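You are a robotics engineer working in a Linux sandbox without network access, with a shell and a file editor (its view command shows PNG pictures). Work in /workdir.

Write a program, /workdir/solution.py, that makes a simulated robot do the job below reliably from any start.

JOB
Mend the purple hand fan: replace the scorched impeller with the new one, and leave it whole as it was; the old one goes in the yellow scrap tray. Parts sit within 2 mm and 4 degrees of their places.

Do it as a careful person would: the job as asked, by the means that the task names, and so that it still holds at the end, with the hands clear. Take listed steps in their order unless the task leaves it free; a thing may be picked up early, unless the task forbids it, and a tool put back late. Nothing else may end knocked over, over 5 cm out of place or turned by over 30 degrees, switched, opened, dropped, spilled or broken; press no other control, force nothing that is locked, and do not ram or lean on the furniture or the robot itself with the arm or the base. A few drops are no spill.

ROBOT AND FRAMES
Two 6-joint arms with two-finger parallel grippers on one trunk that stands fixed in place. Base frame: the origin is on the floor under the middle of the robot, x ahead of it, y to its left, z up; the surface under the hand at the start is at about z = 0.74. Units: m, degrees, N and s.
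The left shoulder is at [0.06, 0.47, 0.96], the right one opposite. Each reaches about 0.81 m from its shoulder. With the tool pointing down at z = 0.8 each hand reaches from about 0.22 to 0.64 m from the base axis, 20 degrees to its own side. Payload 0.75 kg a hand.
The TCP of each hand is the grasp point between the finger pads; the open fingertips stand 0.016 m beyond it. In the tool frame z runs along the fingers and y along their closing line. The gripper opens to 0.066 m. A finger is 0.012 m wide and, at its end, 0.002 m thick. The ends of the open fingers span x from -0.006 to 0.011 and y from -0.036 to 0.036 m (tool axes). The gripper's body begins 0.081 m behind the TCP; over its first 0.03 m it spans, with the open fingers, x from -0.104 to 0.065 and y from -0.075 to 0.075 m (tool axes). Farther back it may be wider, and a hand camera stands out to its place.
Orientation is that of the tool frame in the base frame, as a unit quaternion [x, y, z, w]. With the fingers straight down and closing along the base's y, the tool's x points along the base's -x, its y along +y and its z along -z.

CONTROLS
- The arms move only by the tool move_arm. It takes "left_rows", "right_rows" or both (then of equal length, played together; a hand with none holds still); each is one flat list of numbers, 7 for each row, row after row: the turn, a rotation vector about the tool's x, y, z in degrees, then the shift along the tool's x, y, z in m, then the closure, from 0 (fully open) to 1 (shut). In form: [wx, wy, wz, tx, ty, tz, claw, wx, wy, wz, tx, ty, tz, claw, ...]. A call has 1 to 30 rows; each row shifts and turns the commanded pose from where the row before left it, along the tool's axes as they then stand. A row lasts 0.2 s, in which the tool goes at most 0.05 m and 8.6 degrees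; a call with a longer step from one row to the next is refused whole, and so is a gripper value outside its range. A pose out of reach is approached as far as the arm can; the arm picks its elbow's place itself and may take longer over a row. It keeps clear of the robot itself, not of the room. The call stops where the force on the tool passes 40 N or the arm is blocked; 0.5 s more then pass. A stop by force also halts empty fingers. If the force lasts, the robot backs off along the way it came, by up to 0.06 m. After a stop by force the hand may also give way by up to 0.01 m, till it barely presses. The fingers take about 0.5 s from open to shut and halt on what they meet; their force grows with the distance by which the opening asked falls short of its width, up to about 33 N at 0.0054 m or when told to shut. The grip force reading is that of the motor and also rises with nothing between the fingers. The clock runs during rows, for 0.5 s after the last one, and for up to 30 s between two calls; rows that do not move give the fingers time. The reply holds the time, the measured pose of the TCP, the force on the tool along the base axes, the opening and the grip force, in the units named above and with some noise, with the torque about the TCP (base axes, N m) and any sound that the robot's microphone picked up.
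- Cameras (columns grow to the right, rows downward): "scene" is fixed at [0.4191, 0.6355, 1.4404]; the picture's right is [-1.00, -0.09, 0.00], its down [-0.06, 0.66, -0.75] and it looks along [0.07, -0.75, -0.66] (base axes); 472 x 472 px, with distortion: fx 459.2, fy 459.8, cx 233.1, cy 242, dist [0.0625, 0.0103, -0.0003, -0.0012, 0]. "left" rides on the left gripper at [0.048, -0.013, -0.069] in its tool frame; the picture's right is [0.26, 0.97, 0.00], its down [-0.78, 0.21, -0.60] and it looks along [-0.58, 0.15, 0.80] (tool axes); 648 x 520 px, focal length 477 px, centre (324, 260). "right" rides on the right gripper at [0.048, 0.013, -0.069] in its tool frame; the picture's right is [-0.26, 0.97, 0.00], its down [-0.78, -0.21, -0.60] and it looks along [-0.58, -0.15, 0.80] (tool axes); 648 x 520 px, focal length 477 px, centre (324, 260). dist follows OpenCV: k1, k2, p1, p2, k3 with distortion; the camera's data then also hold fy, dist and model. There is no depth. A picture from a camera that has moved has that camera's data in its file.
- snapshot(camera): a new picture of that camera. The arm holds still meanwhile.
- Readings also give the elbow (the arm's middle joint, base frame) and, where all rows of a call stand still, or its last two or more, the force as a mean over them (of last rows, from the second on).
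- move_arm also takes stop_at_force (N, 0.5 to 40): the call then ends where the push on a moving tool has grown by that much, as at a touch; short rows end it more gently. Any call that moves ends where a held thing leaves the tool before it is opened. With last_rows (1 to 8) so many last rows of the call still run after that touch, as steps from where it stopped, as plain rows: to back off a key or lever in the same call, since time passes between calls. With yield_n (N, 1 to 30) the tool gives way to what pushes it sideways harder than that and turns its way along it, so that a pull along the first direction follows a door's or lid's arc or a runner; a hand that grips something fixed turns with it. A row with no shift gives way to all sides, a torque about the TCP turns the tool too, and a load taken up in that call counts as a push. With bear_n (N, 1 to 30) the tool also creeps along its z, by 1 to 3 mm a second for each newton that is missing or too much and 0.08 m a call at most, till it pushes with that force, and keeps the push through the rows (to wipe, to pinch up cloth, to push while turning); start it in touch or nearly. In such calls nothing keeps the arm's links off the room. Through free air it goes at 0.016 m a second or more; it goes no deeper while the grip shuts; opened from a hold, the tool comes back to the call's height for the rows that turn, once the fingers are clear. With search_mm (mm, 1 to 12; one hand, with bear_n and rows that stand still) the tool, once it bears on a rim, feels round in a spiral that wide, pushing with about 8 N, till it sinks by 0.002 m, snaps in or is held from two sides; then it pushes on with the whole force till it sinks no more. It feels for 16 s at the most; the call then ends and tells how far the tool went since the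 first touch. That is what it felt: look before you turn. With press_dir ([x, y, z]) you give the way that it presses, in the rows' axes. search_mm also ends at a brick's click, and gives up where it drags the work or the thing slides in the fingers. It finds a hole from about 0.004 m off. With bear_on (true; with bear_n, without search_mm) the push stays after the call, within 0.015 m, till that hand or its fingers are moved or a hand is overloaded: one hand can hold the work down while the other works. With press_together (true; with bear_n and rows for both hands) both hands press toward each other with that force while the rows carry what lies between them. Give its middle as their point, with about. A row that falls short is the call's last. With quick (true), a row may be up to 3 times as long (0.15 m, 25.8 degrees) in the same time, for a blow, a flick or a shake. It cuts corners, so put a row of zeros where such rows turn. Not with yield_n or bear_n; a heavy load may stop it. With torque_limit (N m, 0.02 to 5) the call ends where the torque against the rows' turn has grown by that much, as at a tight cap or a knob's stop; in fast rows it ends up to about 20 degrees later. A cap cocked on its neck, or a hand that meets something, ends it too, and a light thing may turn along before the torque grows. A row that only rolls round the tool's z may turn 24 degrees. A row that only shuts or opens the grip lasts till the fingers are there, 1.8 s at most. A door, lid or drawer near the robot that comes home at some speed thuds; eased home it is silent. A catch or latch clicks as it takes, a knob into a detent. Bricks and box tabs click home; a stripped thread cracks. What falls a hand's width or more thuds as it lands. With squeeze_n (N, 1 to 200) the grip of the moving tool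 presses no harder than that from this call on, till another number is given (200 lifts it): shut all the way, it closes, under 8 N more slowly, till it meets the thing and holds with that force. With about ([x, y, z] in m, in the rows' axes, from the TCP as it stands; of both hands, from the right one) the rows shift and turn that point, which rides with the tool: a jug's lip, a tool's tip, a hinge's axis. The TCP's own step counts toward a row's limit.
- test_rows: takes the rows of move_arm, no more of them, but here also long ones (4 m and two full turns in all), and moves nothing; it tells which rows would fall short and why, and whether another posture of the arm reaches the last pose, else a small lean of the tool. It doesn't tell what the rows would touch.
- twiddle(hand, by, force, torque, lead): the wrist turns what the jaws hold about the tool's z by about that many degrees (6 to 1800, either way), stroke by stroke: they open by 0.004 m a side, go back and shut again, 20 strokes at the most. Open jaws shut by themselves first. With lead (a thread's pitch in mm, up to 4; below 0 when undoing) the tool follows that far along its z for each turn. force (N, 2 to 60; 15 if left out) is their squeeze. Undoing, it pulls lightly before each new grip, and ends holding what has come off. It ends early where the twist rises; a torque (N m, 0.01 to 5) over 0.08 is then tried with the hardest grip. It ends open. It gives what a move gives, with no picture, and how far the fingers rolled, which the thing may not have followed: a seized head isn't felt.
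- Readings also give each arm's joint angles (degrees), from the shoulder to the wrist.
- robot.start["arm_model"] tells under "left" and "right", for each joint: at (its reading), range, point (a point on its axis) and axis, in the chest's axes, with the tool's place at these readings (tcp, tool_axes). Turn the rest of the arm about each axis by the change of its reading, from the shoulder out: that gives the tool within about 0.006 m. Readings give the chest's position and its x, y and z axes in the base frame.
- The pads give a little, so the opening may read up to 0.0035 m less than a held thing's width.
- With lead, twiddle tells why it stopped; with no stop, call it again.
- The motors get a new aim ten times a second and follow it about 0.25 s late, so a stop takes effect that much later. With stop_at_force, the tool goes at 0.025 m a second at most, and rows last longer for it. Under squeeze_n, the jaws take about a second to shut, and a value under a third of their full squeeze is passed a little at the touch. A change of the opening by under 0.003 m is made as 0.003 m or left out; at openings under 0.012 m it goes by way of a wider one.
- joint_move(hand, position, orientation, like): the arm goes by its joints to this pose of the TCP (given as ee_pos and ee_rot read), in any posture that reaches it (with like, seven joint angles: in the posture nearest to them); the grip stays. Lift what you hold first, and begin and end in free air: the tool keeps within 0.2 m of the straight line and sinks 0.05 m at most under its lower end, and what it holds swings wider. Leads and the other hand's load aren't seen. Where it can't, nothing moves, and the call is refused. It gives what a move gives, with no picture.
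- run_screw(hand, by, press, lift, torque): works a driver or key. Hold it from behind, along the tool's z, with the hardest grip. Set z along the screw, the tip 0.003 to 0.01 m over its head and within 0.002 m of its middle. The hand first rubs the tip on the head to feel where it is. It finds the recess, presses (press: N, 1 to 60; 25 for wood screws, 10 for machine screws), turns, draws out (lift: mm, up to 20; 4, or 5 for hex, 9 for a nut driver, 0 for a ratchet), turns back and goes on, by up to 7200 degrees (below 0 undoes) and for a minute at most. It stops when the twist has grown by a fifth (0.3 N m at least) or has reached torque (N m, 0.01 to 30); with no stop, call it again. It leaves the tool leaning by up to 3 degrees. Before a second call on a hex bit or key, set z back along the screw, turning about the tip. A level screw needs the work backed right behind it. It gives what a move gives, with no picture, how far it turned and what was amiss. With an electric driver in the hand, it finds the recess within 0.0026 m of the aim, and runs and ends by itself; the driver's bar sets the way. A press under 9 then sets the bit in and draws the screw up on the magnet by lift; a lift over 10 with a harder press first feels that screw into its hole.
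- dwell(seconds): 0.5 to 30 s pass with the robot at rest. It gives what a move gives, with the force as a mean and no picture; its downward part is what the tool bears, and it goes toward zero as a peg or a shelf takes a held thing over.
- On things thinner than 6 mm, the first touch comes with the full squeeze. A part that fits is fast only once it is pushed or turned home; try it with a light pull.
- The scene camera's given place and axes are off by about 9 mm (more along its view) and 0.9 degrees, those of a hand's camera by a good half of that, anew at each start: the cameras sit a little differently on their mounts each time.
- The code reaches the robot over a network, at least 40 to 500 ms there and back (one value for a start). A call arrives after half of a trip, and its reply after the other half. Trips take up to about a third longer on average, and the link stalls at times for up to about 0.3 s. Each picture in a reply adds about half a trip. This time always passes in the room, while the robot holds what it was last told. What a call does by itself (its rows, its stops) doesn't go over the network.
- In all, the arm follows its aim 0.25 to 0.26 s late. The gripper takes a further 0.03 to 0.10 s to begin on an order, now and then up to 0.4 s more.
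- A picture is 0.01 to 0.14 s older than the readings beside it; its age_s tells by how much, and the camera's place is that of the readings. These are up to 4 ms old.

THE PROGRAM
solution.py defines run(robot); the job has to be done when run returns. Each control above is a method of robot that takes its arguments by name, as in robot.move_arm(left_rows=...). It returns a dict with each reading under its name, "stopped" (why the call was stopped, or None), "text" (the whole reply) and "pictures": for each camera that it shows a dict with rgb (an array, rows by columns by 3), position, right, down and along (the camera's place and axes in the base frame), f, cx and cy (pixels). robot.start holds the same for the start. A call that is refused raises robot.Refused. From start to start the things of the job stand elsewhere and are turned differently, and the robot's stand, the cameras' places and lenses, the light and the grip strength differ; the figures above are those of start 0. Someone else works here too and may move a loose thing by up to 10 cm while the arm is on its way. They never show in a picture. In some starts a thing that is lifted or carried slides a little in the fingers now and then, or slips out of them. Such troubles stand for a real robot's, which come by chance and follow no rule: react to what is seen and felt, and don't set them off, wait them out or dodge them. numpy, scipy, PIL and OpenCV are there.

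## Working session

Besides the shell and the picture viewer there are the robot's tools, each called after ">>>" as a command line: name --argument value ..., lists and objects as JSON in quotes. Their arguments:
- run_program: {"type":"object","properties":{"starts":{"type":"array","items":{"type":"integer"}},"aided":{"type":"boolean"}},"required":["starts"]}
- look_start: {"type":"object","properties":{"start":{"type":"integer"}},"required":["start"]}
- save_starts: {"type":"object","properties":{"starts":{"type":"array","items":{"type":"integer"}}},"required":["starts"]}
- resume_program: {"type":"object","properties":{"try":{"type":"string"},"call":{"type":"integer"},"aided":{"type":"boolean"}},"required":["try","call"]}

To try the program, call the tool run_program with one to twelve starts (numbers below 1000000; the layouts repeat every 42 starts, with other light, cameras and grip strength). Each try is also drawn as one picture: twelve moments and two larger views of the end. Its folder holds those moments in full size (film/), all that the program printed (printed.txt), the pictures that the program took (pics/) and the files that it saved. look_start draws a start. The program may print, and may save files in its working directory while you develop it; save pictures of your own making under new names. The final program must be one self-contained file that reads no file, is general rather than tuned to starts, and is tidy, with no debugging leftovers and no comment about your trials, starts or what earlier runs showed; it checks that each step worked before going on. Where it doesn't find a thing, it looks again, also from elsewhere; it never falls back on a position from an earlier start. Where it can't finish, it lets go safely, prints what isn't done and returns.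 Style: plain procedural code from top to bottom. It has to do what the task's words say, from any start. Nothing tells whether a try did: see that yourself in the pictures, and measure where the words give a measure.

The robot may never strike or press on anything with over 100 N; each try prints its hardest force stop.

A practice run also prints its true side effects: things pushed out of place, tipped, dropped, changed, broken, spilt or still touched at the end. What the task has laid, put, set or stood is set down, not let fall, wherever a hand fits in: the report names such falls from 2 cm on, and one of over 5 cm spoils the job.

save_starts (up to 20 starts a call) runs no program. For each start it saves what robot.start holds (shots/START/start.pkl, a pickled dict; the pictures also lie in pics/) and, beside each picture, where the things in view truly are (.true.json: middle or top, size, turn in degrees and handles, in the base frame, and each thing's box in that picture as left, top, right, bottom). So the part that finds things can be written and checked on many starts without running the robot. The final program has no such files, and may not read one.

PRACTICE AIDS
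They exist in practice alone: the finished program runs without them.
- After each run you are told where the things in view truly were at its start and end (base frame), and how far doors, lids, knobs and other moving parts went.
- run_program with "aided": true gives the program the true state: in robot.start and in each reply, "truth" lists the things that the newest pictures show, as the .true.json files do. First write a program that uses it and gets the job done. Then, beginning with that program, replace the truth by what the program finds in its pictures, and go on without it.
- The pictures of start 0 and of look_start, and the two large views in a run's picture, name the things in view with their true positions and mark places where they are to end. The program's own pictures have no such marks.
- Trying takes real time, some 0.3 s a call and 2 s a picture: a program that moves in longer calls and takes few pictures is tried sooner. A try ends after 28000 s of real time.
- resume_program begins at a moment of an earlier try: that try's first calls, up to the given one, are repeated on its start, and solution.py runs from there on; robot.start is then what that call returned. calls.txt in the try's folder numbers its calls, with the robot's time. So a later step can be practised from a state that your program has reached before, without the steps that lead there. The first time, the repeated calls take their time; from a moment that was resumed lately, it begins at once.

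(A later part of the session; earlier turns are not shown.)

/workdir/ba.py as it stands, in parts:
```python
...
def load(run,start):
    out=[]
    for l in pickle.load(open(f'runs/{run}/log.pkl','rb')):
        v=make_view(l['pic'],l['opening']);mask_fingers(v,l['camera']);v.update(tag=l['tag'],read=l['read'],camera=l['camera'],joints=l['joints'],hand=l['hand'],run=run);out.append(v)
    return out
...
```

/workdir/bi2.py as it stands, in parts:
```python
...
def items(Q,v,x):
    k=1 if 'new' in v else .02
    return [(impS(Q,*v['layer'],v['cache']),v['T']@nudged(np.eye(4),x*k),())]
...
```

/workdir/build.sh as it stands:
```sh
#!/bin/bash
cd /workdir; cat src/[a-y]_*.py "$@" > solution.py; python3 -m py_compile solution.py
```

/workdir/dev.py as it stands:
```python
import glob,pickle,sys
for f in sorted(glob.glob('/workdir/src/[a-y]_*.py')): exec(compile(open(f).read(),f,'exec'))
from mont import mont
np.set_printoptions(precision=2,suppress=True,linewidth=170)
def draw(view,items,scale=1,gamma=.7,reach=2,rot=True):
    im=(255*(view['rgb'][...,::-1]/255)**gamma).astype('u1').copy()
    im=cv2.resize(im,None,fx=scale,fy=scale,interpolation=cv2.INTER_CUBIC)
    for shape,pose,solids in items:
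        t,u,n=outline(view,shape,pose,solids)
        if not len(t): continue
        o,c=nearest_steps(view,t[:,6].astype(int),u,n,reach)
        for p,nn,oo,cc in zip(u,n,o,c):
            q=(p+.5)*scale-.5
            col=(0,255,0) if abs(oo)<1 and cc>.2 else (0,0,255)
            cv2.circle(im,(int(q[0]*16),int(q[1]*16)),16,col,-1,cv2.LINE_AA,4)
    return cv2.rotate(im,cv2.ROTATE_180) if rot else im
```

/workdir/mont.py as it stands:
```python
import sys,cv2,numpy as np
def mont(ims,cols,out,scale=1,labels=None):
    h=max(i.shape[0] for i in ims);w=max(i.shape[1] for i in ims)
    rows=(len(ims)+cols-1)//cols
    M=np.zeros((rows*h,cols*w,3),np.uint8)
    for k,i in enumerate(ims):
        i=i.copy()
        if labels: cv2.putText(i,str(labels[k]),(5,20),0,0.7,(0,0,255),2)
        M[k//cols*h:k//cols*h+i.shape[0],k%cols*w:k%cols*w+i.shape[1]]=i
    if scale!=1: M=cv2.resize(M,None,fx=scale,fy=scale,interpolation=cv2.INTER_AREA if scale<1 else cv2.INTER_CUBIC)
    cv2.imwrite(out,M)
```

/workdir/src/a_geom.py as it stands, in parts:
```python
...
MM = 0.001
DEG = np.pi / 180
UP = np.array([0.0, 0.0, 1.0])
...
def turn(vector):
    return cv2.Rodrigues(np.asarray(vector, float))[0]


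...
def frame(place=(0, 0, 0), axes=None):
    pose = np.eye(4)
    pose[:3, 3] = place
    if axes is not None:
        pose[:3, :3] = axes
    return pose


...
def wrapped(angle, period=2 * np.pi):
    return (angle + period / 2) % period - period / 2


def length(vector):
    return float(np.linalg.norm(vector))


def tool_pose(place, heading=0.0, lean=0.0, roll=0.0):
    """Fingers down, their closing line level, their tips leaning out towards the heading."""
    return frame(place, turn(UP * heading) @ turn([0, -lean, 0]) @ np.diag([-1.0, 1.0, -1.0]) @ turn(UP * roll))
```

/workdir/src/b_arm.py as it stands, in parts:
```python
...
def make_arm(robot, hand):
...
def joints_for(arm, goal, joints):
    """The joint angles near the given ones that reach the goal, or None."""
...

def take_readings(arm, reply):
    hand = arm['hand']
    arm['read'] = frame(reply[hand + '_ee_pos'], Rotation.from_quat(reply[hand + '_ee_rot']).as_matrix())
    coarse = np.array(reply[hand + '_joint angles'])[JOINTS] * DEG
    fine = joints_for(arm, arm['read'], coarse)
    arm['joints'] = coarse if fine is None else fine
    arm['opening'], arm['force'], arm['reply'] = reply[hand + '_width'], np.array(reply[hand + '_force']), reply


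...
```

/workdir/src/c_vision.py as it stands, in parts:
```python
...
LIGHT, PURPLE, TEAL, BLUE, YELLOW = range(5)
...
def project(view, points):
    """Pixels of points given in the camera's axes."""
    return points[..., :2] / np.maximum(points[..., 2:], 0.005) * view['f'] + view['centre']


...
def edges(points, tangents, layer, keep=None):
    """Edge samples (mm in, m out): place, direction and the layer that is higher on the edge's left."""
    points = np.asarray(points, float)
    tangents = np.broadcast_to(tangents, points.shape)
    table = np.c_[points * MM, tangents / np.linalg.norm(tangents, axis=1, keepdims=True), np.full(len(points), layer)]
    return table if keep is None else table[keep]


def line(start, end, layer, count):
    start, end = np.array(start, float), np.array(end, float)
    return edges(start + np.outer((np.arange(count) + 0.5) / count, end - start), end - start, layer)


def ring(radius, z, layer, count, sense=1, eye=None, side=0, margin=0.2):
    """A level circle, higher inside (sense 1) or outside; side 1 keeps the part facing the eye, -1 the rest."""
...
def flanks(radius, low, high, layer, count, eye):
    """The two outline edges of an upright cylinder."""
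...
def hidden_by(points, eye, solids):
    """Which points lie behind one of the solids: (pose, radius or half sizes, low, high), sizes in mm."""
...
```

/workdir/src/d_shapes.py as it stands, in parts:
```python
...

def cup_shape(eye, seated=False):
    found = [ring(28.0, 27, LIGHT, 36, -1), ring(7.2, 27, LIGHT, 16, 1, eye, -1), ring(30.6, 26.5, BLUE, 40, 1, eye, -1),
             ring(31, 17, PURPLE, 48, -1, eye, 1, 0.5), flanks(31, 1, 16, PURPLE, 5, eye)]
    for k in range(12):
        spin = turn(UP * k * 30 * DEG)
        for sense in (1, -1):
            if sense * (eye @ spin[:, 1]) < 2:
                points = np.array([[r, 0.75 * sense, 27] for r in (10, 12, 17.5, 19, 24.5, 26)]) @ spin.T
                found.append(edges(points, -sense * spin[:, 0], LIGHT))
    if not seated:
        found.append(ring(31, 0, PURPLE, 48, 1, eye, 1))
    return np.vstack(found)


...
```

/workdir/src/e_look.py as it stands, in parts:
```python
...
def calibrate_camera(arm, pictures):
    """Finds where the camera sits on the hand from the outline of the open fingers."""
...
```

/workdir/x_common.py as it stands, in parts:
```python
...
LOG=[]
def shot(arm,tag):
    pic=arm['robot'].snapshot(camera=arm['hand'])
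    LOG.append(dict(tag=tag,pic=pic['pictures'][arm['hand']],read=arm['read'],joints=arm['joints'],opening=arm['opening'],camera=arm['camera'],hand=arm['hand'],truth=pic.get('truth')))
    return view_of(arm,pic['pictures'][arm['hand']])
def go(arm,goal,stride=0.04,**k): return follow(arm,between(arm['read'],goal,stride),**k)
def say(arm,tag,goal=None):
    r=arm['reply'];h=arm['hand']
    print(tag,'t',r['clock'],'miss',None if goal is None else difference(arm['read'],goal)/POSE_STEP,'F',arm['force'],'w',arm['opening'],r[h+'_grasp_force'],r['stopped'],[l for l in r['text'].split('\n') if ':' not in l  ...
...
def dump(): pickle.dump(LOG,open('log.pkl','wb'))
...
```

View /workdir/v/a.png

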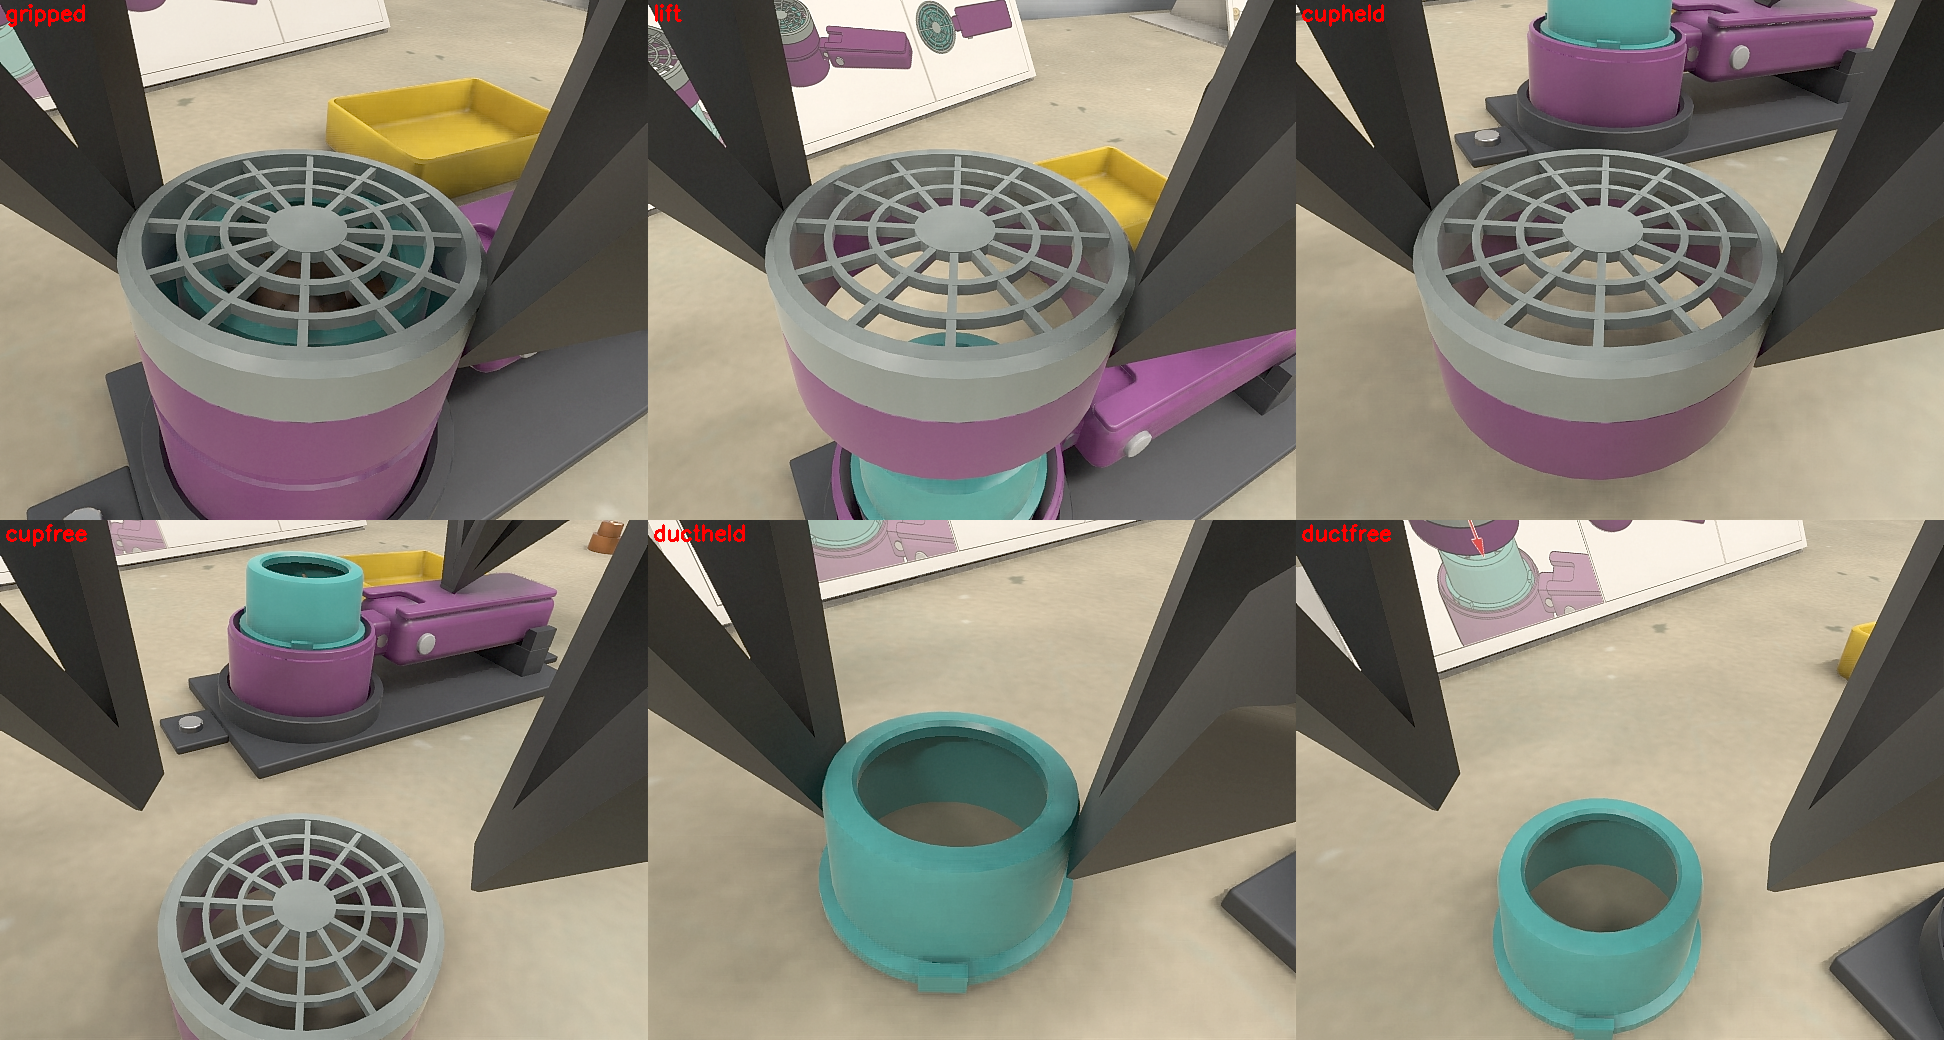

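```bash
cd /workdir; python3 - <<'E'
s=open('src/d_shapes.py').read()
s=s[:s.index('def cup_shape')]+'''def cup_shape(eye, place):
    side = -1 if place == 'hand' else 0
    found = [ring(27.07, 27.44, LIGHT, 36, -1, eye, side, -0.2), ring(7.13, 27, LIGHT, 16, 1, eye, -1),
             ring(30.51, 26.56, BLUE, 40, 1, eye, -1), ring(30.9, 16.28, PURPLE, 48, -1, eye, 1, 0.5),
             flanks(31, 1, 16, PURPLE, 5, eye)]
    for k in range(12):
        spin = turn(UP * k * 30 * DEG)
        for sense in (1, -1):
            if sense * (eye @ spin[:, 1]) < 2 and (place != 'hand' or eye @ spin[:, 0] < 20):
                points = np.array([[r, 0.71 * sense, 27] for r in (10, 12, 18, 25)]) @ spin.T
                found.append(edges(points, -sense * spin[:, 0], LIGHT))
    if place != 'fan':
        found.append(ring(30.87, 0.2, PURPLE, 48, 1, eye, 1, 0.5))
    return np.vstack(found)


def duct_shape(eye, place):
    flange = np.vstack([ring(25.67, 0, TEAL, 60, 1, eye, 1, 0.35), ring(25.88, 2.76, TEAL, 60, 1, eye, -1, -0.2)])
    plain = np.abs(wrapped(np.arctan2(flange[:, 1], flange[:, 0]) - 30 * DEG, 120 * DEG)) > 16 * DEG
    found = [ring(22.27, 24.97, TEAL, 48, 1, eye, -1, 0.1), ring(17.17, 25.18, TEAL, 40, -1, eye, 1, 0.1),
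             ring(17.66, 25.77, TEAL, 40, -1, eye, -1, 0.3), flanks(23.08, 12, 23, TEAL, 5, eye),
             flange[plain & ~hidden_by(flange[:, :3], eye * MM, [(np.eye(4), 24.3, 3, 26)])]]
    for k in range(3):
        spin = turn(UP * (k * 120 + 30) * DEG)
        if eye @ spin[:, 0] > 37:
            found.append(line(spin @ [27, -4, 0.57], spin @ [27, 4, 0.57], TEAL, 6))
            for sense in (1, -1):
                if sense * (eye @ spin[:, 1]) < 4:
                    found.append(line(*[spin @ [27, sense * 4, 0], spin @ [27, sense * 4, 1.5]][::sense], TEAL, 2))
    return np.vstack(found)


def blade_rims():
    """The rims of both faces of the seven blades, each from the hub's foot round the outer edge to its crown."""
    rise = np.r_[np.zeros(4), np.linspace(0, 1, 9), np.ones(4)]
    out = np.r_[np.linspace(0, 1, 5)[:-1], np.ones(9), np.linspace(1, 0, 5)[1:]]
    radius = (13 - 5.5 * rise) * (1 - out) + (18.79 - 2.51 * rise) * out
    angle = (24.3 - 54.7 * (1 - rise) - 4.5 * (1 - out)) * DEG
    angles = [angle + k * 2 * np.pi / 7 + face * 0.47 / radius for k in range(7) for face in (-1, 1)]
    return np.array([np.c_[radius * np.cos(a), radius * np.sin(a), 12.83 * rise] for a in angles])


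BLADES = blade_rims()
HUB = np.vstack([ring(r, z, 0, 24)[:, :3] / MM for r, z in ((13, 0), (12.7, 4), (10.5, 9), (7.5, 12.5), (3, 14))])


def impeller_shape(eye, layer, sense):
    """The blade edges that lie on the silhouette, found by drawing it."""
    ahead = UP * 7 - eye
    across = np.cross(ahead, [0.01, 0.02, 1.0])
    axes = np.array([across, np.cross(ahead, across), ahead])
    axes /= np.linalg.norm(axes, axis=1, keepdims=True)

    def drawn(points):
        return project({'f': 8 * length(ahead), 'centre': 200}, (points - eye) @ axes.T)

    canvas = np.zeros((400, 400), 'u1')
    cv2.fillConvexPoly(canvas, cv2.convexHull((drawn(HUB) * 16).astype('i4')), 1, 8, 4)
    rims = (drawn(BLADES) * 16).astype('i4')
    for polygon in [*rims, *np.concatenate([rims[::2], rims[1::2, ::-1]], 1)]:
        cv2.fillPoly(canvas, [polygon], 1, 8, 4)
    points, tangents = ((BLADES[:, 2:] + BLADES[:, 1:-1]) / 2).reshape(-1, 3), np.diff(BLADES[:, 1:], axis=1).reshape(-1, 3)
    along = drawn(points + 0.01 * tangents) - drawn(points)
    normals = np.c_[along[:, 1], -along[:, 0]] / (np.linalg.norm(along, axis=1, keepdims=True) + 1e-12)
    filled = {k: canvas[tuple(np.round(drawn(points) + k * normals).astype(int).clip(0, 399).T[::-1])] > 0
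              for k in (-5, -2, 2, 5)}
    left = filled[2] & filled[5] & ~filled[-2] & ~filled[-5]
    right = filled[-2] & filled[-5] & ~filled[2] & ~filled[5]
    return edges(points, tangents * np.where(left, sense, -sense)[:, None], layer, left | right)


def new_impeller_shape(eye, place):
    return impeller_shape(eye, TEAL, 1)


def old_impeller_shape(eye, place):
    return impeller_shape(eye, YELLOW, 1) if place == 'fan' else impeller_shape(eye, LIGHT, -1)


def rim_lines(corners, eye, height, layer, spacing):
    """The outline of a flat block: the foot of the sides that face the eye and the top of the others."""
    found = []
    for a, b in zip(np.array(corners, float), np.roll(corners, -1, 0)):
        z = 0 if (eye[:2] - a) @ [b[1] - a[1], a[0] - b[0]] > 0 else height(a, b)
        found.append(line([*b, z], [*a, z], layer, int(length(b - a) / spacing) + 2))
    return np.vstack(found)


def fixture_shape(eye):
    half = [(11.9, -170), (11.9, -148), (40, -148), (40, 40), (11.9, 40), (11.9, 62.07)]
    corners = half + [(-x, y) for x, y in half[::-1]]
    return np.vstack([rim_lines(corners, eye, lambda a, b: 3.2 if abs(a[0]) + abs(b[0]) < 30 else 5.27, LIGHT, 6),
                      ring(31.56, 14.13, PURPLE, 40, 1, eye, 1, 0.6)])


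def body_shape(eye, top):
    """The fan's body with the named part as its uppermost. The origin lies on the table under the head's axis."""
    found = [flanks(31, 18, 38, PURPLE, 6, eye)]
    if top != 'cup':
        found += [ring(30.42, 41.27, PURPLE, 56, 1, eye, -1, 0), ring(28.55, 41.86, PURPLE, 56, -1, eye, 1, 0.1)]
    if top not in ('cup', 'duct'):
        found += [ring(25.22, 38.48, LIGHT, 48, 1, eye, -1, -0.2), ring(19.32, 43.05, LIGHT, 36, -1, eye, 1)]
    for side in (1, -1):
        if not 12 < side * eye[0] <= 40:
            x, z = (18.02 * side, 23.41) if side * eye[0] > 40 else (18.1 * side, 47)
            found.append(line(*[[x, -138, z], [x, -48, z]][::side], PURPLE, 16))
    if eye[1] > -130:
        found.append(line([-13, -144, 47], [13, -144, 47], PURPLE, 5))
    return np.vstack(found)


def tray_shape(eye, place):
    return rim_lines([(-55, 40), (55, 40), (55, -40), (-55, -40)], eye, lambda a, b: 25, YELLOW, 6)
'''
open('src/d_shapes.py','w').write(s)
E
cat > x3.py <<'E'
def run(robot):
  try:
    A={h:make_arm(robot,h) for h in('left','right')}
    for h,a in A.items():
        go(a,tool_pose([.28,.33*a['side'],1.05],-10*DEG*a['side'],-20*DEG));shot(a,'sv0');say(a,'home')
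    for h,a in A.items():
        s=a['side']
        for k,(p,hd,ln) in enumerate((([.26,.2*s,1.05],0,-20),([.26,.0*s,1.05],-10*s,-20))):
            g=tool_pose(p,hd*DEG,ln*DEG);go(a,g);shot(a,'sv%d'%(k+1));say(a,'sv',g);print(a['joints']/DEG)
        print(calibrate_camera(a,[robot.start['pictures'][h]]+[l['pic'] for l in LOG if l['hand']==h]))
        for l in LOG:
            if l['hand']==h:l['camera']=a['camera']
        go(a,tool_pose([.28,.33*a['side'],1.05],-10*DEG*a['side'],-20*DEG))
  finally: dump()
E
./build.sh x_common.py x3.py; python3 - <<'E'
import pickle,numpy as np
S=[pickle.load(open(f'/workdir/shots/{s}/start.pkl','rb')) for s in range(31)]
for k in('left_ee_pos','right_ee_pos','left_ee_rot','right_ee_rot','left_width'): a=np.array([s[k] for s in S]);print(k,a.min(0),a.max(0))
E
```

```text
left_ee_pos [0.2647 0.0913 0.9706] [0.4378 0.4034 1.0917]
right_ee_pos [ 0.2746 -0.2224  0.9689] [ 0.3925 -0.0188  1.0858]
left_ee_rot [ 0.     1.     0.001 -0.011] [ 0.002  1.     0.01  -0.005]
right_ee_rot [-0.005  1.    -0.011 -0.007] [-0.001  1.    -0.006 -0.004]
left_width 0.0659 0.0661
```

>>> run_program --starts '[1,4,7,9,10,11,24,25,26,29]' --aided true

```text
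start 1: the program crashed; ended at 8 s after 6 calls; force stops 0; side effects: none; picture: runs/010_start1/film.png
truly, at the start (base frame, m): air duct middle [0.455, 0.095, 0.792], turned -90.0 degrees; new impeller middle [0.495, -0.203, 0.747], turned 137.0 degrees; rear cup middle [0.455, 0.095, 0.796], turned -90.0 degrees; scorched impeller middle [0.455, 0.095, 0.791], turned -90.0 degrees; yellow scrap tray top [0.57, -0.055, 0.744], turned -90.0 degrees; rejected hand fan middle [0.455, 0.038, 0.768], turned -90.0 degrees; yellow scrap tray middle [0.57, -0.055, 0.752], turned -90.0 degrees; guide pillar middle [0.56, -0.378, 0.766], turned -90.0 degrees
truly, at the end (base frame, m): air duct middle [0.455, 0.095, 0.792], turned -90.0 degrees; new impeller middle [0.495, -0.203, 0.747], turned 137.0 degrees; rear cup middle [0.455, 0.095, 0.796], turned -90.0 degrees; rejected hand fan middle [0.455, 0.038, 0.768], turned -90.0 degrees; guide pillar middle [0.56, -0.378, 0.766], turned -90.0 degrees; guide pillar middle [0.56, -0.423, 0.766], turned -90.0 degrees; guide pillar middle [0.56, -0.468, 0.766], turned -90.0 degrees; pillar block middle [0.56, -0.445, 0.748], turned -90.0 degrees; guide pillar middle [0.56, -0.513, 0.766], turned -90.0 degrees
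home t 1.7 miss None F [ 3.6 -3.1  1. ] w 0.066 0.1 None []
home t 4.5 miss None F [4.  3.3 0.4] w 0.066 0.1 None []
sv t 6.9 miss [-0.7  -1.8  -0.1   0.32  0.28 -0.17] F [-4.   5.  -1.7] w 0.066 0.0 None []
[ 45.46   4.62  88.61  14.36 101.24  46.31]
Traceback (most recent call last):
  File "solution.py", line 605, in run
    g=tool_pose(p,hd*DEG,ln*DEG);go(a,g);shot(a,'sv%d'%(k+1));say(a,'sv',g);print(a['joints']/DEG)
                                 ~~^^^^^
  File "solution.py", line 569, in go
    def go(arm,goal,stride=0.04,**k): return follow(arm,between(arm['read'],goal,stride),**k)
                                             ~~~~~~^^^^^^^^^^^^^^^^^^^^^^^^^^^^^^^^^^^^^^^^^^
  File "solution.py", line 176, in follow
    raise Trouble('a pose lies beyond the reach of the %s arm' % arm['hand'])
<run_path>.Trouble: a pose lies beyond the reach of the left arm

start 4: the program crashed; ended at 7 s after 6 calls; force stops 0; side effects: none; picture: runs/010_start4/film.png
truly, at the start (base frame, m): air duct middle [0.505, 0.095, 0.792], turned -90.0 degrees; new impeller middle [0.498, -0.121, 0.747], turned 156.0 degrees; rear cup middle [0.505, 0.095, 0.796], turned -90.0 degrees; scorched impeller middle [0.505, 0.095, 0.791], turned -90.0 degrees; yellow scrap tray top [0.62, -0.055, 0.744], turned -90.0 degrees; rejected hand fan middle [0.505, 0.038, 0.768], turned -90.0 degrees
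truly, at the end (base frame, m): air duct middle [0.505, 0.095, 0.792], turned -90.0 degrees; new impeller middle [0.498, -0.121, 0.747], turned 156.0 degrees; rear cup middle [0.505, 0.095, 0.796], turned -90.0 degrees; scorched impeller middle [0.505, 0.095, 0.791], turned -90.0 degrees; yellow scrap tray top [0.62, -0.055, 0.744], turned -90.0 degrees; rejected hand fan middle [0.505, 0.038, 0.768], turned -90.0 degrees; guide pillar middle [0.61, -0.377, 0.766], turned -90.0 degrees; guide pillar middle [0.61, -0.422, 0.766], turned -90.0 degrees
home t 2.1 miss None F [ 3.8 -2.9  1.4] w 0.0659 0.0 None []
home t 4.8 miss None F [3.4 2.8 2.3] w 0.0659 0.0 None []
sv t 6.9 miss [-1.6   2.   -0.4   0.19  0.51 -0.27] F [-3.5  4.5 -2.5] w 0.0659 0.1 None []
[ 45.07   4.07  89.45  14.48 101.16  45.75]
Traceback (most recent call last):
  File "solution.py", line 605, in run
    g=tool_pose(p,hd*DEG,ln*DEG);go(a,g);shot(a,'sv%d'%(k+1));say(a,'sv',g);print(a['joints']/DEG)
                                 ~~^^^^^
  File "solution.py", line 569, in go
    def go(arm,goal,stride=0.04,**k): return follow(arm,between(arm['read'],goal,stride),**k)
                                             ~~~~~~^^^^^^^^^^^^^^^^^^^^^^^^^^^^^^^^^^^^^^^^^^
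  File "solution.py", line 176, in follow
    raise Trouble('a pose lies beyond the reach of the %s arm' % arm['hand'])
<run_path>.Trouble: a pose lies beyond the reach of the left arm

start 7: the program crashed; ended at 6 s after 6 calls; force stops 0; side effects: none; picture: runs/010_start7/film.png
truly, at the start (base frame, m): air duct middle [0.455, 0.145, 0.792], turned -90.0 degrees; new impeller middle [0.495, 0.252, 0.747], turned 121.0 degrees; rear cup middle [0.455, 0.145, 0.796], turned -90.0 degrees; scorched impeller middle [0.455, 0.145, 0.791], turned -90.0 degrees; yellow scrap tray top [0.57, -0.005, 0.744], turned -90.0 degrees; rejected hand fan middle [0.455, 0.088, 0.768], turned -90.0 degrees; yellow scrap tray middle [0.57, -0.005, 0.752], turned -90.0 degrees; guide pillar middle [0.56, -0.328, 0.766], turned -90.0 degrees
truly, at the end (base frame, m): air duct middle [0.455, 0.145, 0.792], turned -90.0 degrees; new impeller middle [0.495, 0.252, 0.747], turned 121.0 degrees; rear cup middle [0.455, 0.145, 0.796], turned -90.0 degrees; scorched impeller middle [0.455, 0.145, 0.791], turned -90.0 degrees; yellow scrap tray top [0.57, -0.005, 0.744], turned -90.0 degrees; rejected hand fan middle [0.455, 0.088, 0.768], turned -90.0 degrees; guide pillar middle [0.56, -0.328, 0.766], turned -90.0 degrees; guide pillar middle [0.56, -0.373, 0.766], turned -90.0 degrees; guide pillar middle [0.56, -0.418, 0.766], turned -90.0 degrees; pillar block middle [0.56, -0.395, 0.748], turned -90.0 degrees; guide pillar middle [0.56, -0.463, 0.766], turned -90.0 degrees
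home t 1.6 miss None F [ 4.3 -4.   2.2] w 0.066 0.1 None []
home t 4.2 miss None F [4.1 2.4 1. ] w 0.066 0.0 None []
sv t 6.1 miss [-0.8   2.8  -2.1   0.68  0.51 -0.12] F [-3.1  4.5 -2.1] w 0.066 0.0 None []
[ 45.01   4.29  89.51  14.15 101.18  45.88]
Traceback (most recent call last):
  File "solution.py", line 605, in run
    g=tool_pose(p,hd*DEG,ln*DEG);go(a,g);shot(a,'sv%d'%(k+1));say(a,'sv',g);print(a['joints']/DEG)
                                 ~~^^^^^
  File "solution.py", line 569, in go
    def go(arm,goal,stride=0.04,**k): return follow(arm,between(arm['read'],goal,stride),**k)
                                             ~~~~~~^^^^^^^^^^^^^^^^^^^^^^^^^^^^^^^^^^^^^^^^^^
  File "solution.py", line 176, in follow
    raise Trouble('a pose lies beyond the reach of the %s arm' % arm['hand'])
<run_path>.Trouble: a pose lies beyond the reach of the left arm

start 9: the program crashed; ended at 6 s after 6 calls; force stops 0; side effects: none; picture: runs/010_start9/film.png
truly, at the start (base frame, m): air duct middle [0.455, 0.045, 0.792], turned -90.0 degrees; new impeller middle [0.358, -0.166, 0.747], turned -164.0 degrees; rear cup middle [0.455, 0.045, 0.796], turned -90.0 degrees; yellow scrap tray top [0.344, 0.02, 0.744], turned -9.0 degrees; rejected hand fan middle [0.455, -0.012, 0.768], turned -90.0 degrees; yellow scrap tray middle [0.344, 0.02, 0.752], turned -9.0 degrees; hand fan leaflet middle [0.675, -0.088, 0.873], turned -111.0 degrees
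truly, at the end (base frame, m): air duct middle [0.455, 0.045, 0.792], turned -90.0 degrees; new impeller middle [0.358, -0.166, 0.747], turned -164.0 degrees; rear cup middle [0.455, 0.045, 0.796], turned -90.0 degrees; scorched impeller middle [0.455, 0.045, 0.791], turned -90.0 degrees; yellow scrap tray top [0.344, 0.02, 0.744], turned -9.0 degrees; yellow scrap tray middle [0.344, 0.02, 0.752], turned -9.0 degrees; rejected hand fan middle [0.455, -0.012, 0.768], turned -90.0 degrees; guide pillar middle [0.56, -0.427, 0.766], turned -90.0 degrees; guide pillar middle [0.56, -0.472, 0.766], turned -90.0 degrees; guide pillar middle [0.56, -0.517, 0.766], turned -90.0 degrees; pillar block middle [0.56, -0.495, 0.748], turned -90.0 degrees
home t 1.9 miss None F [ 4.4 -2.3  1.5] w 0.0659 0.1 None []
home t 4.0 miss None F [3.5 3.  2.5] w 0.0659 0.1 None []
sv t 6.0 miss [-1.6   1.6  -0.8   0.13  0.39  0.09] F [-4.3  4.2 -2.1] w 0.0659 0.1 None []
[ 45.08   3.98  89.58  14.52 100.91  46.07]
Traceback (most recent call last):
  File "solution.py", line 605, in run
    g=tool_pose(p,hd*DEG,ln*DEG);go(a,g);shot(a,'sv%d'%(k+1));say(a,'sv',g);print(a['joints']/DEG)
                                 ~~^^^^^
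  File "solution.py", line 569, in go
    def go(arm,goal,stride=0.04,**k): return follow(arm,between(arm['read'],goal,stride),**k)
                                             ~~~~~~^^^^^^^^^^^^^^^^^^^^^^^^^^^^^^^^^^^^^^^^^^
  File "solution.py", line 176, in follow
    raise Trouble('a pose lies beyond the reach of the %s arm' % arm['hand'])
<run_path>.Trouble: a pose lies beyond the reach of the left arm

start 10: the program crashed; ended at 6 s after 6 calls; force stops 0; side effects: none; picture: runs/010_start10/film.png
truly, at the start (base frame, m): air duct middle [0.455, 0.045, 0.792], turned -90.0 degrees; new impeller middle [0.35, -0.3, 0.747], turned 94.0 degrees; rear cup middle [0.455, 0.045, 0.796], turned -90.0 degrees; scorched impeller middle [0.455, 0.045, 0.791], turned -90.0 degrees; yellow scrap tray top [0.57, -0.105, 0.744], turned -90.0 degrees; rejected hand fan middle [0.455, -0.012, 0.768], turned -90.0 degrees; yellow scrap tray middle [0.57, -0.105, 0.752], turned -90.0 degrees; guide pillar middle [0.56, -0.427, 0.766], turned -90.0 degrees; guide pillar middle [0.56, -0.472, 0.766], turned -90.0 degrees; pillar block middle [0.56, -0.495, 0.748], turned -90.0 degrees; guide pillar middle [0.56, -0.517, 0.766], turned -90.0 degrees
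truly, at the end (base frame, m): air duct middle [0.455, 0.045, 0.792], turned -90.0 degrees; new impeller middle [0.35, -0.3, 0.747], turned 94.0 degrees; rear cup middle [0.455, 0.045, 0.796], turned -90.0 degrees; scorched impeller middle [0.455, 0.045, 0.791], turned -90.0 degrees; yellow scrap tray top [0.57, -0.105, 0.744], turned -90.0 degrees; rejected hand fan middle [0.455, -0.012, 0.768], turned -90.0 degrees; guide pillar middle [0.56, -0.427, 0.766], turned -90.0 degrees; guide pillar middle [0.56, -0.472, 0.766], turned -90.0 degrees; guide pillar middle [0.56, -0.517, 0.766], turned -90.0 degrees; pillar block middle [0.56, -0.495, 0.748], turned -90.0 degrees
home t 2.0 miss None F [ 4.4 -3.1  2. ] w 0.0659 0.0 None []
home t 3.7 miss None F [4.3 2.9 1.3] w 0.0659 0.1 None []
sv t 5.5 miss [ 1.5   1.3  -1.   -0.47  0.04 -0.03] F [-4.   3.9 -2.6] w 0.0659 0.1 None []
[ 44.69   4.05  89.46  14.53 100.43  45.39]
Traceback (most recent call last):
  File "solution.py", line 605, in run
    g=tool_pose(p,hd*DEG,ln*DEG);go(a,g);shot(a,'sv%d'%(k+1));say(a,'sv',g);print(a['joints']/DEG)
                                 ~~^^^^^
  File "solution.py", line 569, in go
    def go(arm,goal,stride=0.04,**k): return follow(arm,between(arm['read'],goal,stride),**k)
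                                             ~~~~~~^^^^^^^^^^^^^^^^^^^^^^^^^^^^^^^^^^^^^^^^^^
  File "solution.py", line 176, in follow
    raise Trouble('a pose lies beyond the reach of the %s arm' % arm['hand'])
<run_path>.Trouble: a pose lies beyond the reach of the left arm

start 11: the program crashed; ended at 8 s after 6 calls; force stops 0; side effects: none; picture: runs/010_start11/film.png
truly, at the start (base frame, m): air duct middle [0.405, 0.145, 0.792], turned -90.0 degrees; new impeller middle [0.237, 0.1, 0.747], turned 102.0 degrees; rear cup middle [0.405, 0.145, 0.796], turned -90.0 degrees; scorched impeller middle [0.405, 0.145, 0.791], turned -90.0 degrees; yellow scrap tray top [0.52, -0.005, 0.744], turned -90.0 degrees; rejected hand fan middle [0.405, 0.088, 0.768], turned -90.0 degrees; yellow scrap tray middle [0.52, -0.005, 0.752], turned -90.0 degrees; guide pillar middle [0.51, -0.328, 0.766], turned -90.0 degrees; hand fan leaflet middle [0.687, 0.075, 0.873], turned -90.0 degrees; guide pillar middle [0.51, -0.373, 0.766], turned -90.0 degrees
truly, at the end (base frame, m): air duct middle [0.405, 0.145, 0.792], turned -90.0 degrees; new impeller middle [0.237, 0.1, 0.747], turned 102.0 degrees; rear cup middle [0.405, 0.145, 0.796], turned -90.0 degrees; scorched impeller middle [0.405, 0.145, 0.791], turned -90.0 degrees; yellow scrap tray top [0.52, -0.005, 0.744], turned -90.0 degrees; rejected hand fan middle [0.405, 0.088, 0.768], turned -90.0 degrees; guide pillar middle [0.51, -0.328, 0.766], turned -90.0 degrees; guide pillar middle [0.51, -0.373, 0.766], turned -90.0 degrees; guide pillar middle [0.51, -0.418, 0.766], turned -90.0 degrees; pillar block middle [0.51, -0.395, 0.748], turned -90.0 degrees; guide pillar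 middle [0.51, -0.463, 0.766], turned -90.0 degrees; core insert middle [0.595, -0.38, 0.756], turned -90.0 degrees; yellow scrap tray middle [0.52, -0.005, 0.752], turned -90.0 degrees
home t 1.9 miss None F [ 5.4 -1.6  1.3] w 0.0659 0.0 None []
home t 4.8 miss None F [4.9 2.3 1.8] w 0.0659 0.0 None []
sv t 7.2 miss [-0.5   0.7  -1.4   0.9  -0.19 -0.16] F [-2.7  4.3 -2.8] w 0.0659 0.1 None []
[ 45.55   4.36  89.09  13.63 101.08  46.42]
Traceback (most recent call last):
  File "solution.py", line 605, in run
    g=tool_pose(p,hd*DEG,ln*DEG);go(a,g);shot(a,'sv%d'%(k+1));say(a,'sv',g);print(a['joints']/DEG)
                                 ~~^^^^^
  File "solution.py", line 569, in go
    def go(arm,goal,stride=0.04,**k): return follow(arm,between(arm['read'],goal,stride),**k)
                                             ~~~~~~^^^^^^^^^^^^^^^^^^^^^^^^^^^^^^^^^^^^^^^^^^
  File "solution.py", line 176, in follow
    raise Trouble('a pose lies beyond the reach of the %s arm' % arm['hand'])
<run_path>.Trouble: a pose lies beyond the reach of the left arm

start 24: the program crashed; ended at 6 s after 6 calls; force stops 0; side effects: none; picture: runs/010_start24/film.png
truly, at the start (base frame, m): air duct middle [0.355, 0.095, 0.792], turned -90.0 degrees; new impeller middle [0.236, 0.139, 0.747], turned 63.0 degrees; rear cup middle [0.355, 0.095, 0.796], turned -90.0 degrees; scorched impeller middle [0.355, 0.095, 0.791], turned -90.0 degrees; yellow scrap tray top [0.328, -0.138, 0.744], turned 152.0 degrees; yellow scrap tray middle [0.328, -0.138, 0.752], turned 152.0 degrees; rejected hand fan middle [0.355, 0.038, 0.768], turned -90.0 degrees; hand fan leaflet middle [0.624, -0.017, 0.873], turned -106.0 degrees
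truly, at the end (base frame, m): air duct middle [0.355, 0.095, 0.792], turned -90.0 degrees; new impeller middle [0.236, 0.139, 0.747], turned 63.0 degrees; rear cup middle [0.355, 0.095, 0.796], turned -90.0 degrees; scorched impeller middle [0.355, 0.095, 0.791], turned -90.0 degrees; yellow scrap tray top [0.328, -0.138, 0.744], turned 152.0 degrees; rejected hand fan middle [0.355, 0.038, 0.768], turned -90.0 degrees; guide pillar middle [0.46, -0.378, 0.766], turned -90.0 degrees; guide pillar middle [0.46, -0.423, 0.766], turned -90.0 degrees; yellow scrap tray middle [0.328, -0.138, 0.752], turned 152.0 degrees; guide pillar middle [0.46, -0.468, 0.766], turned -90.0 degrees; pillar block middle [0.46, -0.445, 0.748], turned -90.0 degrees; guide pillar middle [0.46, -0.513, 0.766], turned -90.0 degrees; core insert middle [0.545, -0.43, 0.756], turned -90.0 degrees; core insert middle [0.545, -0.505, 0.756], turned -90.0 degrees
home t 1.6 miss None F [ 4.6 -3.2  1.4] w 0.0659 0.2 None []
home t 4.0 miss None F [3.6 3.4 0.8] w 0.0659 0.0 None []
sv t 5.9 miss [-3.4   2.6  -1.3   0.43  0.04 -0.19] F [-3.9  3.9 -3.8] w 0.0659 0.1 None []
[ 45.43   3.59  90.08  14.07 100.73  46.15]
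Traceback (most recent call last):
  File "solution.py", line 605, in run
    g=tool_pose(p,hd*DEG,ln*DEG);go(a,g);shot(a,'sv%d'%(k+1));say(a,'sv',g);print(a['joints']/DEG)
                                 ~~^^^^^
  File "solution.py", line 569, in go
    def go(arm,goal,stride=0.04,**k): return follow(arm,between(arm['read'],goal,stride),**k)
                                             ~~~~~~^^^^^^^^^^^^^^^^^^^^^^^^^^^^^^^^^^^^^^^^^^
  File "solution.py", line 176, in follow
    raise Trouble('a pose lies beyond the reach of the %s arm' % arm['hand'])
<run_path>.Trouble: a pose lies beyond the reach of the left arm

start 25: the program crashed; ended at 7 s after 6 calls; force stops 0; side effects: none; picture: runs/010_start25/film.png
truly, at the start (base frame, m): air duct middle [0.455, 0.045, 0.792], turned -90.0 degrees; new impeller middle [0.548, -0.038, 0.747], turned -102.0 degrees; rear cup middle [0.455, 0.045, 0.796], turned -90.0 degrees; scorched impeller middle [0.455, 0.045, 0.791], turned -90.0 degrees; yellow scrap tray top [0.321, -0.052, 0.744], turned -92.0 degrees; yellow scrap tray middle [0.321, -0.052, 0.752], turned -92.0 degrees; rejected hand fan middle [0.455, -0.012, 0.768], turned -90.0 degrees; hand fan leaflet middle [0.702, -0.08, 0.873], turned -90.0 degrees
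truly, at the end (base frame, m): air duct middle [0.455, 0.045, 0.792], turned -90.0 degrees; rear cup middle [0.455, 0.045, 0.796], turned -90.0 degrees; scorched impeller middle [0.455, 0.045, 0.791], turned -90.0 degrees; yellow scrap tray top [0.321, -0.052, 0.744], turned -92.0 degrees; rejected hand fan middle [0.455, -0.012, 0.768], turned -90.0 degrees; yellow scrap tray middle [0.321, -0.052, 0.752], turned -92.0 degrees; guide pillar middle [0.56, -0.428, 0.766], turned -90.0 degrees; guide pillar middle [0.56, -0.473, 0.766], turned -90.0 degrees; guide pillar middle [0.56, -0.518, 0.766], turned -90.0 degrees; pillar block middle [0.56, -0.495, 0.748], turned -90.0 degrees
home t 1.9 miss None F [ 4.1 -3.7  0.9] w 0.066 0.1 None []
home t 4.3 miss None F [3.3 2.6 1.3] w 0.066 0.1 None []
sv t 6.4 miss [-4.2   2.3  -1.4   0.09  0.28 -0.13] F [-3.9  4.1 -1.9] w 0.066 0.1 None []
[ 45.33   3.51  90.29  14.46 100.55  46.04]
Traceback (most recent call last):
  File "solution.py", line 605, in run
    g=tool_pose(p,hd*DEG,ln*DEG);go(a,g);shot(a,'sv%d'%(k+1));say(a,'sv',g);print(a['joints']/DEG)
                                 ~~^^^^^
  File "solution.py", line 569, in go
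    def go(arm,goal,stride=0.04,**k): return follow(arm,between(arm['read'],goal,stride),**k)
                                             ~~~~~~^^^^^^^^^^^^^^^^^^^^^^^^^^^^^^^^^^^^^^^^^^
  File "solution.py", line 176, in follow
    raise Trouble('a pose lies beyond the reach of the %s arm' % arm['hand'])
<run_path>.Trouble: a pose lies beyond the reach of the left arm

start 26: the program crashed; ended at 9 s after 6 calls; force stops 0; side effects: none; picture: runs/010_start26/film.png
truly, at the start (base frame, m): air duct middle [0.355, 0.095, 0.792], turned -90.0 degrees; new impeller middle [0.277, -0.237, 0.747], turned -168.0 degrees; rear cup middle [0.355, 0.095, 0.796], turned -90.0 degrees; scorched impeller middle [0.355, 0.095, 0.791], turned -90.0 degrees; yellow scrap tray top [0.47, -0.055, 0.744], turned -90.0 degrees; rejected hand fan middle [0.355, 0.038, 0.768], turned -90.0 degrees; yellow scrap tray middle [0.47, -0.055, 0.752], turned -90.0 degrees; hand fan leaflet middle [0.652, 0.045, 0.873], turned -85.0 degrees; guide pillar middle [0.46, -0.378, 0.766], turned -90.0 degrees; guide pillar middle [0.46, -0.423, 0.766], turned -90.0 degrees; pillar block middle [0.46, -0.445, 0.748], turned -90.0 degrees
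truly, at the end (base frame, m): air duct middle [0.355, 0.095, 0.792], turned -90.0 degrees; new impeller middle [0.277, -0.237, 0.747], turned -168.0 degrees; rear cup middle [0.355, 0.095, 0.796], turned -90.0 degrees; yellow scrap tray top [0.47, -0.055, 0.744], turned -90.0 degrees; rejected hand fan middle [0.355, 0.038, 0.768], turned -90.0 degrees; guide pillar middle [0.46, -0.378, 0.766], turned -90.0 degrees; guide pillar middle [0.46, -0.423, 0.766], turned -90.0 degrees; guide pillar middle [0.46, -0.468, 0.766], turned -90.0 degrees; pillar block middle [0.46, -0.445, 0.748], turned -90.0 degrees; guide pillar middle [0.46, -0.513, 0.766], turned -90.0 degrees; core insert middle [0.545, -0.43, 0.756], turned -90.0 degrees; core insert middle [0.545, -0.505, 0.756], turned -90.0 degrees; yellow scrap tray middle [0.47, -0.055, 0.752], turned -90.0 degrees
home t 2.2 miss None F [ 3.4 -2.6  0.6] w 0.0659 0.0 None []
home t 5.1 miss None F [4.3 2.7 1.9] w 0.0659 0.1 None []
sv t 7.9 miss [-2.2   0.1   0.2   0.05  0.15 -0.36] F [-3.7  2.9 -1.8] w 0.0659 0.2 None []
[ 45.44   4.01  89.36  14.37 100.87  45.99]
Traceback (most recent call last):
  File "solution.py", line 605, in run
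    g=tool_pose(p,hd*DEG,ln*DEG);go(a,g);shot(a,'sv%d'%(k+1));say(a,'sv',g);print(a['joints']/DEG)
                                 ~~^^^^^
  File "solution.py", line 569, in go
    def go(arm,goal,stride=0.04,**k): return follow(arm,between(arm['read'],goal,stride),**k)
                                             ~~~~~~^^^^^^^^^^^^^^^^^^^^^^^^^^^^^^^^^^^^^^^^^^
  File "solution.py", line 176, in follow
    raise Trouble('a pose lies beyond the reach of the %s arm' % arm['hand'])
<run_path>.Trouble: a pose lies beyond the reach of the left arm

start 29: the program crashed; ended at 6 s after 6 calls; force stops 0; side effects: none; picture: runs/010_start29/film.png
truly, at the start (base frame, m): air duct middle [0.405, -0.005, 0.792], turned -90.0 degrees; new impeller middle [0.307, 0.071, 0.747], turned 137.0 degrees; rear cup middle [0.405, -0.005, 0.796], turned -90.0 degrees; scorched impeller middle [0.405, -0.005, 0.791], turned -90.0 degrees; yellow scrap tray top [0.52, -0.155, 0.744], turned -90.0 degrees; rejected hand fan middle [0.405, -0.062, 0.768], turned -90.0 degrees; yellow scrap tray middle [0.52, -0.155, 0.752], turned -90.0 degrees; hand fan leaflet middle [0.702, -0.066, 0.873], turned -96.0 degrees
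truly, at the end (base frame, m): air duct middle [0.405, -0.005, 0.792], turned -90.0 degrees; new impeller middle [0.307, 0.071, 0.747], turned 137.0 degrees; rear cup middle [0.405, -0.005, 0.796], turned -90.0 degrees; scorched impeller middle [0.405, -0.005, 0.791], turned -90.0 degrees; yellow scrap tray top [0.52, -0.155, 0.744], turned -90.0 degrees; guide pillar middle [0.51, -0.478, 0.766], turned -90.0 degrees; rejected hand fan middle [0.405, -0.062, 0.768], turned -90.0 degrees; guide pillar middle [0.51, -0.523, 0.766], turned -90.0 degrees; yellow scrap tray middle [0.52, -0.155, 0.752], turned -90.0 degrees; pillar block middle [0.51, -0.545, 0.748], turned -90.0 degrees
home t 1.8 miss None F [ 4. -3.  1.] w 0.0661 0.0 None []
home t 3.6 miss None F [3.6 3.  1.1] w 0.0661 0.0 None []
sv t 5.4 miss [-2.    1.9  -1.2  -0.15  0.15 -0.21] F [-3.4  3.8 -1.8] w 0.0661 0.1 None []
[ 45.12   3.69  89.99  14.46 100.48  45.72]
Traceback (most recent call last):
  File "solution.py", line 605, in run
    g=tool_pose(p,hd*DEG,ln*DEG);go(a,g);shot(a,'sv%d'%(k+1));say(a,'sv',g);print(a['joints']/DEG)
                                 ~~^^^^^
  File "solution.py", line 569, in go
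    def go(arm,goal,stride=0.04,**k): return follow(arm,between(arm['read'],goal,stride),**k)
                                             ~~~~~~^^^^^^^^^^^^^^^^^^^^^^^^^^^^^^^^^^^^^^^^^^
  File "solution.py", line 176, in follow
    raise Trouble('a pose lies beyond the reach of the %s arm' % arm['hand'])
<run_path>.Trouble: a pose lies beyond the reach of the left arm
```

```bash
cd /workdir; python3 - <<'E'
s=open('src/b_arm.py').read()
s=s.replace('''def take_readings(''','''def ease_of(arm, goal):
    """How far (rad) the arm stays from its joints' ends and from straightened joints at this pose; below 0 if out of reach."""
    out = goal[:3, 3] - arm['points'][0]
    azimuth = np.arctan2(out[1], out[0])
    roll = wrapped(np.arctan2(-goal[0, 1], goal[1, 1]) - azimuth)
    joints = joints_for(arm, goal, np.array([-azimuth, 25 * DEG, 80 * DEG, 0, 60 * DEG, roll]))
    if joints is None:
        return -1.0
    return min((joints - arm['range'][:, 0]).min(), (arm['range'][:, 1] - joints).min(), joints[2] - 10 * DEG,
               joints[4] - 12 * DEG)


def take_readings(''')
open('src/b_arm.py','w').write(s)
E
cat > t7.py <<'E'
from dev import *
import time
class R:pass
r=R();r.start=pickle.load(open(f'shots/0/start.pkl','rb'));a=make_arm(r,'left');b=make_arm(r,'right')
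print(a['points'],a['axes'],a['zero']/DEG,b['zero']/DEG)
tip=frame([-.0031,0,-.016])
for z in(.742,.79,.86,.95,1.05):
    row=[]
    for lean in(-20,-10,0,10,15,20,30,40,50):
        ok=[d for d in np.arange(.2,.85,.01) if ease_of(a,tool_pose([.06+d*.707,.47-d*.707,z],-45*DEG,lean*DEG)@tip)>2*DEG]
        row.append('%d:%.2f-%.2f'%(lean,min(ok),max(ok)) if ok else '-')
    print(z,*row)
t=time.time();[ease_of(a,tool_pose([.4,.1,.8],-.5,.3)) for _ in range(20)];[ease_of(a,tool_pose([.9,.1,.8],-.5,.3)) for _ in range(20)];print((time.time()-t)/40)
for d in(.5,.6,.64):print(joints_for(a,tool_pose([.06+d*.707,.47-d*.707,.742],-45*DEG,15*DEG)@tip,a['joints'])/DEG)
E
python3 t7.py
```

```text
[[0.06 0.47 0.91]
 [0.06 0.47 0.96]
 [0.11 0.43 1.26]
 [0.27 0.3  1.28]
 [0.34 0.24 1.29]
 [0.34 0.24 1.19]] [[ 0.    0.   -1.  ]
 [ 0.63  0.78  0.  ]
 [ 0.63  0.78  0.  ]
 [-0.77  0.62 -0.11]
 [ 0.63  0.78  0.  ]
 [ 0.02 -0.01  1.  ]] [38.95  1.58 82.11 -0.01 97.51 38.74] [53.45 23.52 67.48  0.08 90.35 53.01]
0.742 -20:0.20-0.51 -10:0.20-0.55 0:0.20-0.59 10:0.31-0.62 15:0.37-0.64 20:0.44-0.66 30:0.56-0.69 40:0.66-0.71 -
0.79 -20:0.20-0.52 -10:0.20-0.55 0:0.20-0.59 10:0.20-0.63 15:0.25-0.65 20:0.36-0.67 30:0.51-0.70 40:0.64-0.73 50:0.73-0.75
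0.86 -20:0.20-0.52 -10:0.20-0.55 0:0.20-0.59 10:0.20-0.62 15:0.20-0.64 20:0.20-0.66 30:0.20-0.70 40:0.57-0.73 50:0.69-0.76
0.95 -20:0.20-0.49 -10:0.20-0.53 0:0.20-0.56 10:0.20-0.60 15:0.20-0.62 20:0.20-0.64 30:0.20-0.68 40:0.20-0.72 50:0.20-0.75
1.05 -20:0.20-0.42 -10:0.20-0.48 0:0.20-0.51 10:0.20-0.55 15:0.20-0.57 20:0.20-0.60 30:0.20-0.64 40:0.20-0.68 50:0.20-0.72
0.0033310115337371825
[44.99 37.95 96.11  0.01 30.98 -0.06]
[44.99 54.5  62.12  0.   48.42 -0.05]
[44.99 65.46 39.83  0.   59.75 -0.05]
```

```bash
cd /workdir; cat > t7.py <<'E'
from dev import *
ims=[]
for s in(4,10,24):
    L=pickle.load(open(f'runs/010_start{s}/log.pkl','rb'))
    ims+=[cv2.rotate(l['pic']['rgb'][...,::-1].copy(),cv2.ROTATE_180) for l in (L[0],L[2],L[1])]
mont(ims,3,'v/a.png',.8)
E
python3 t7.py
```

```text
(no output)
```

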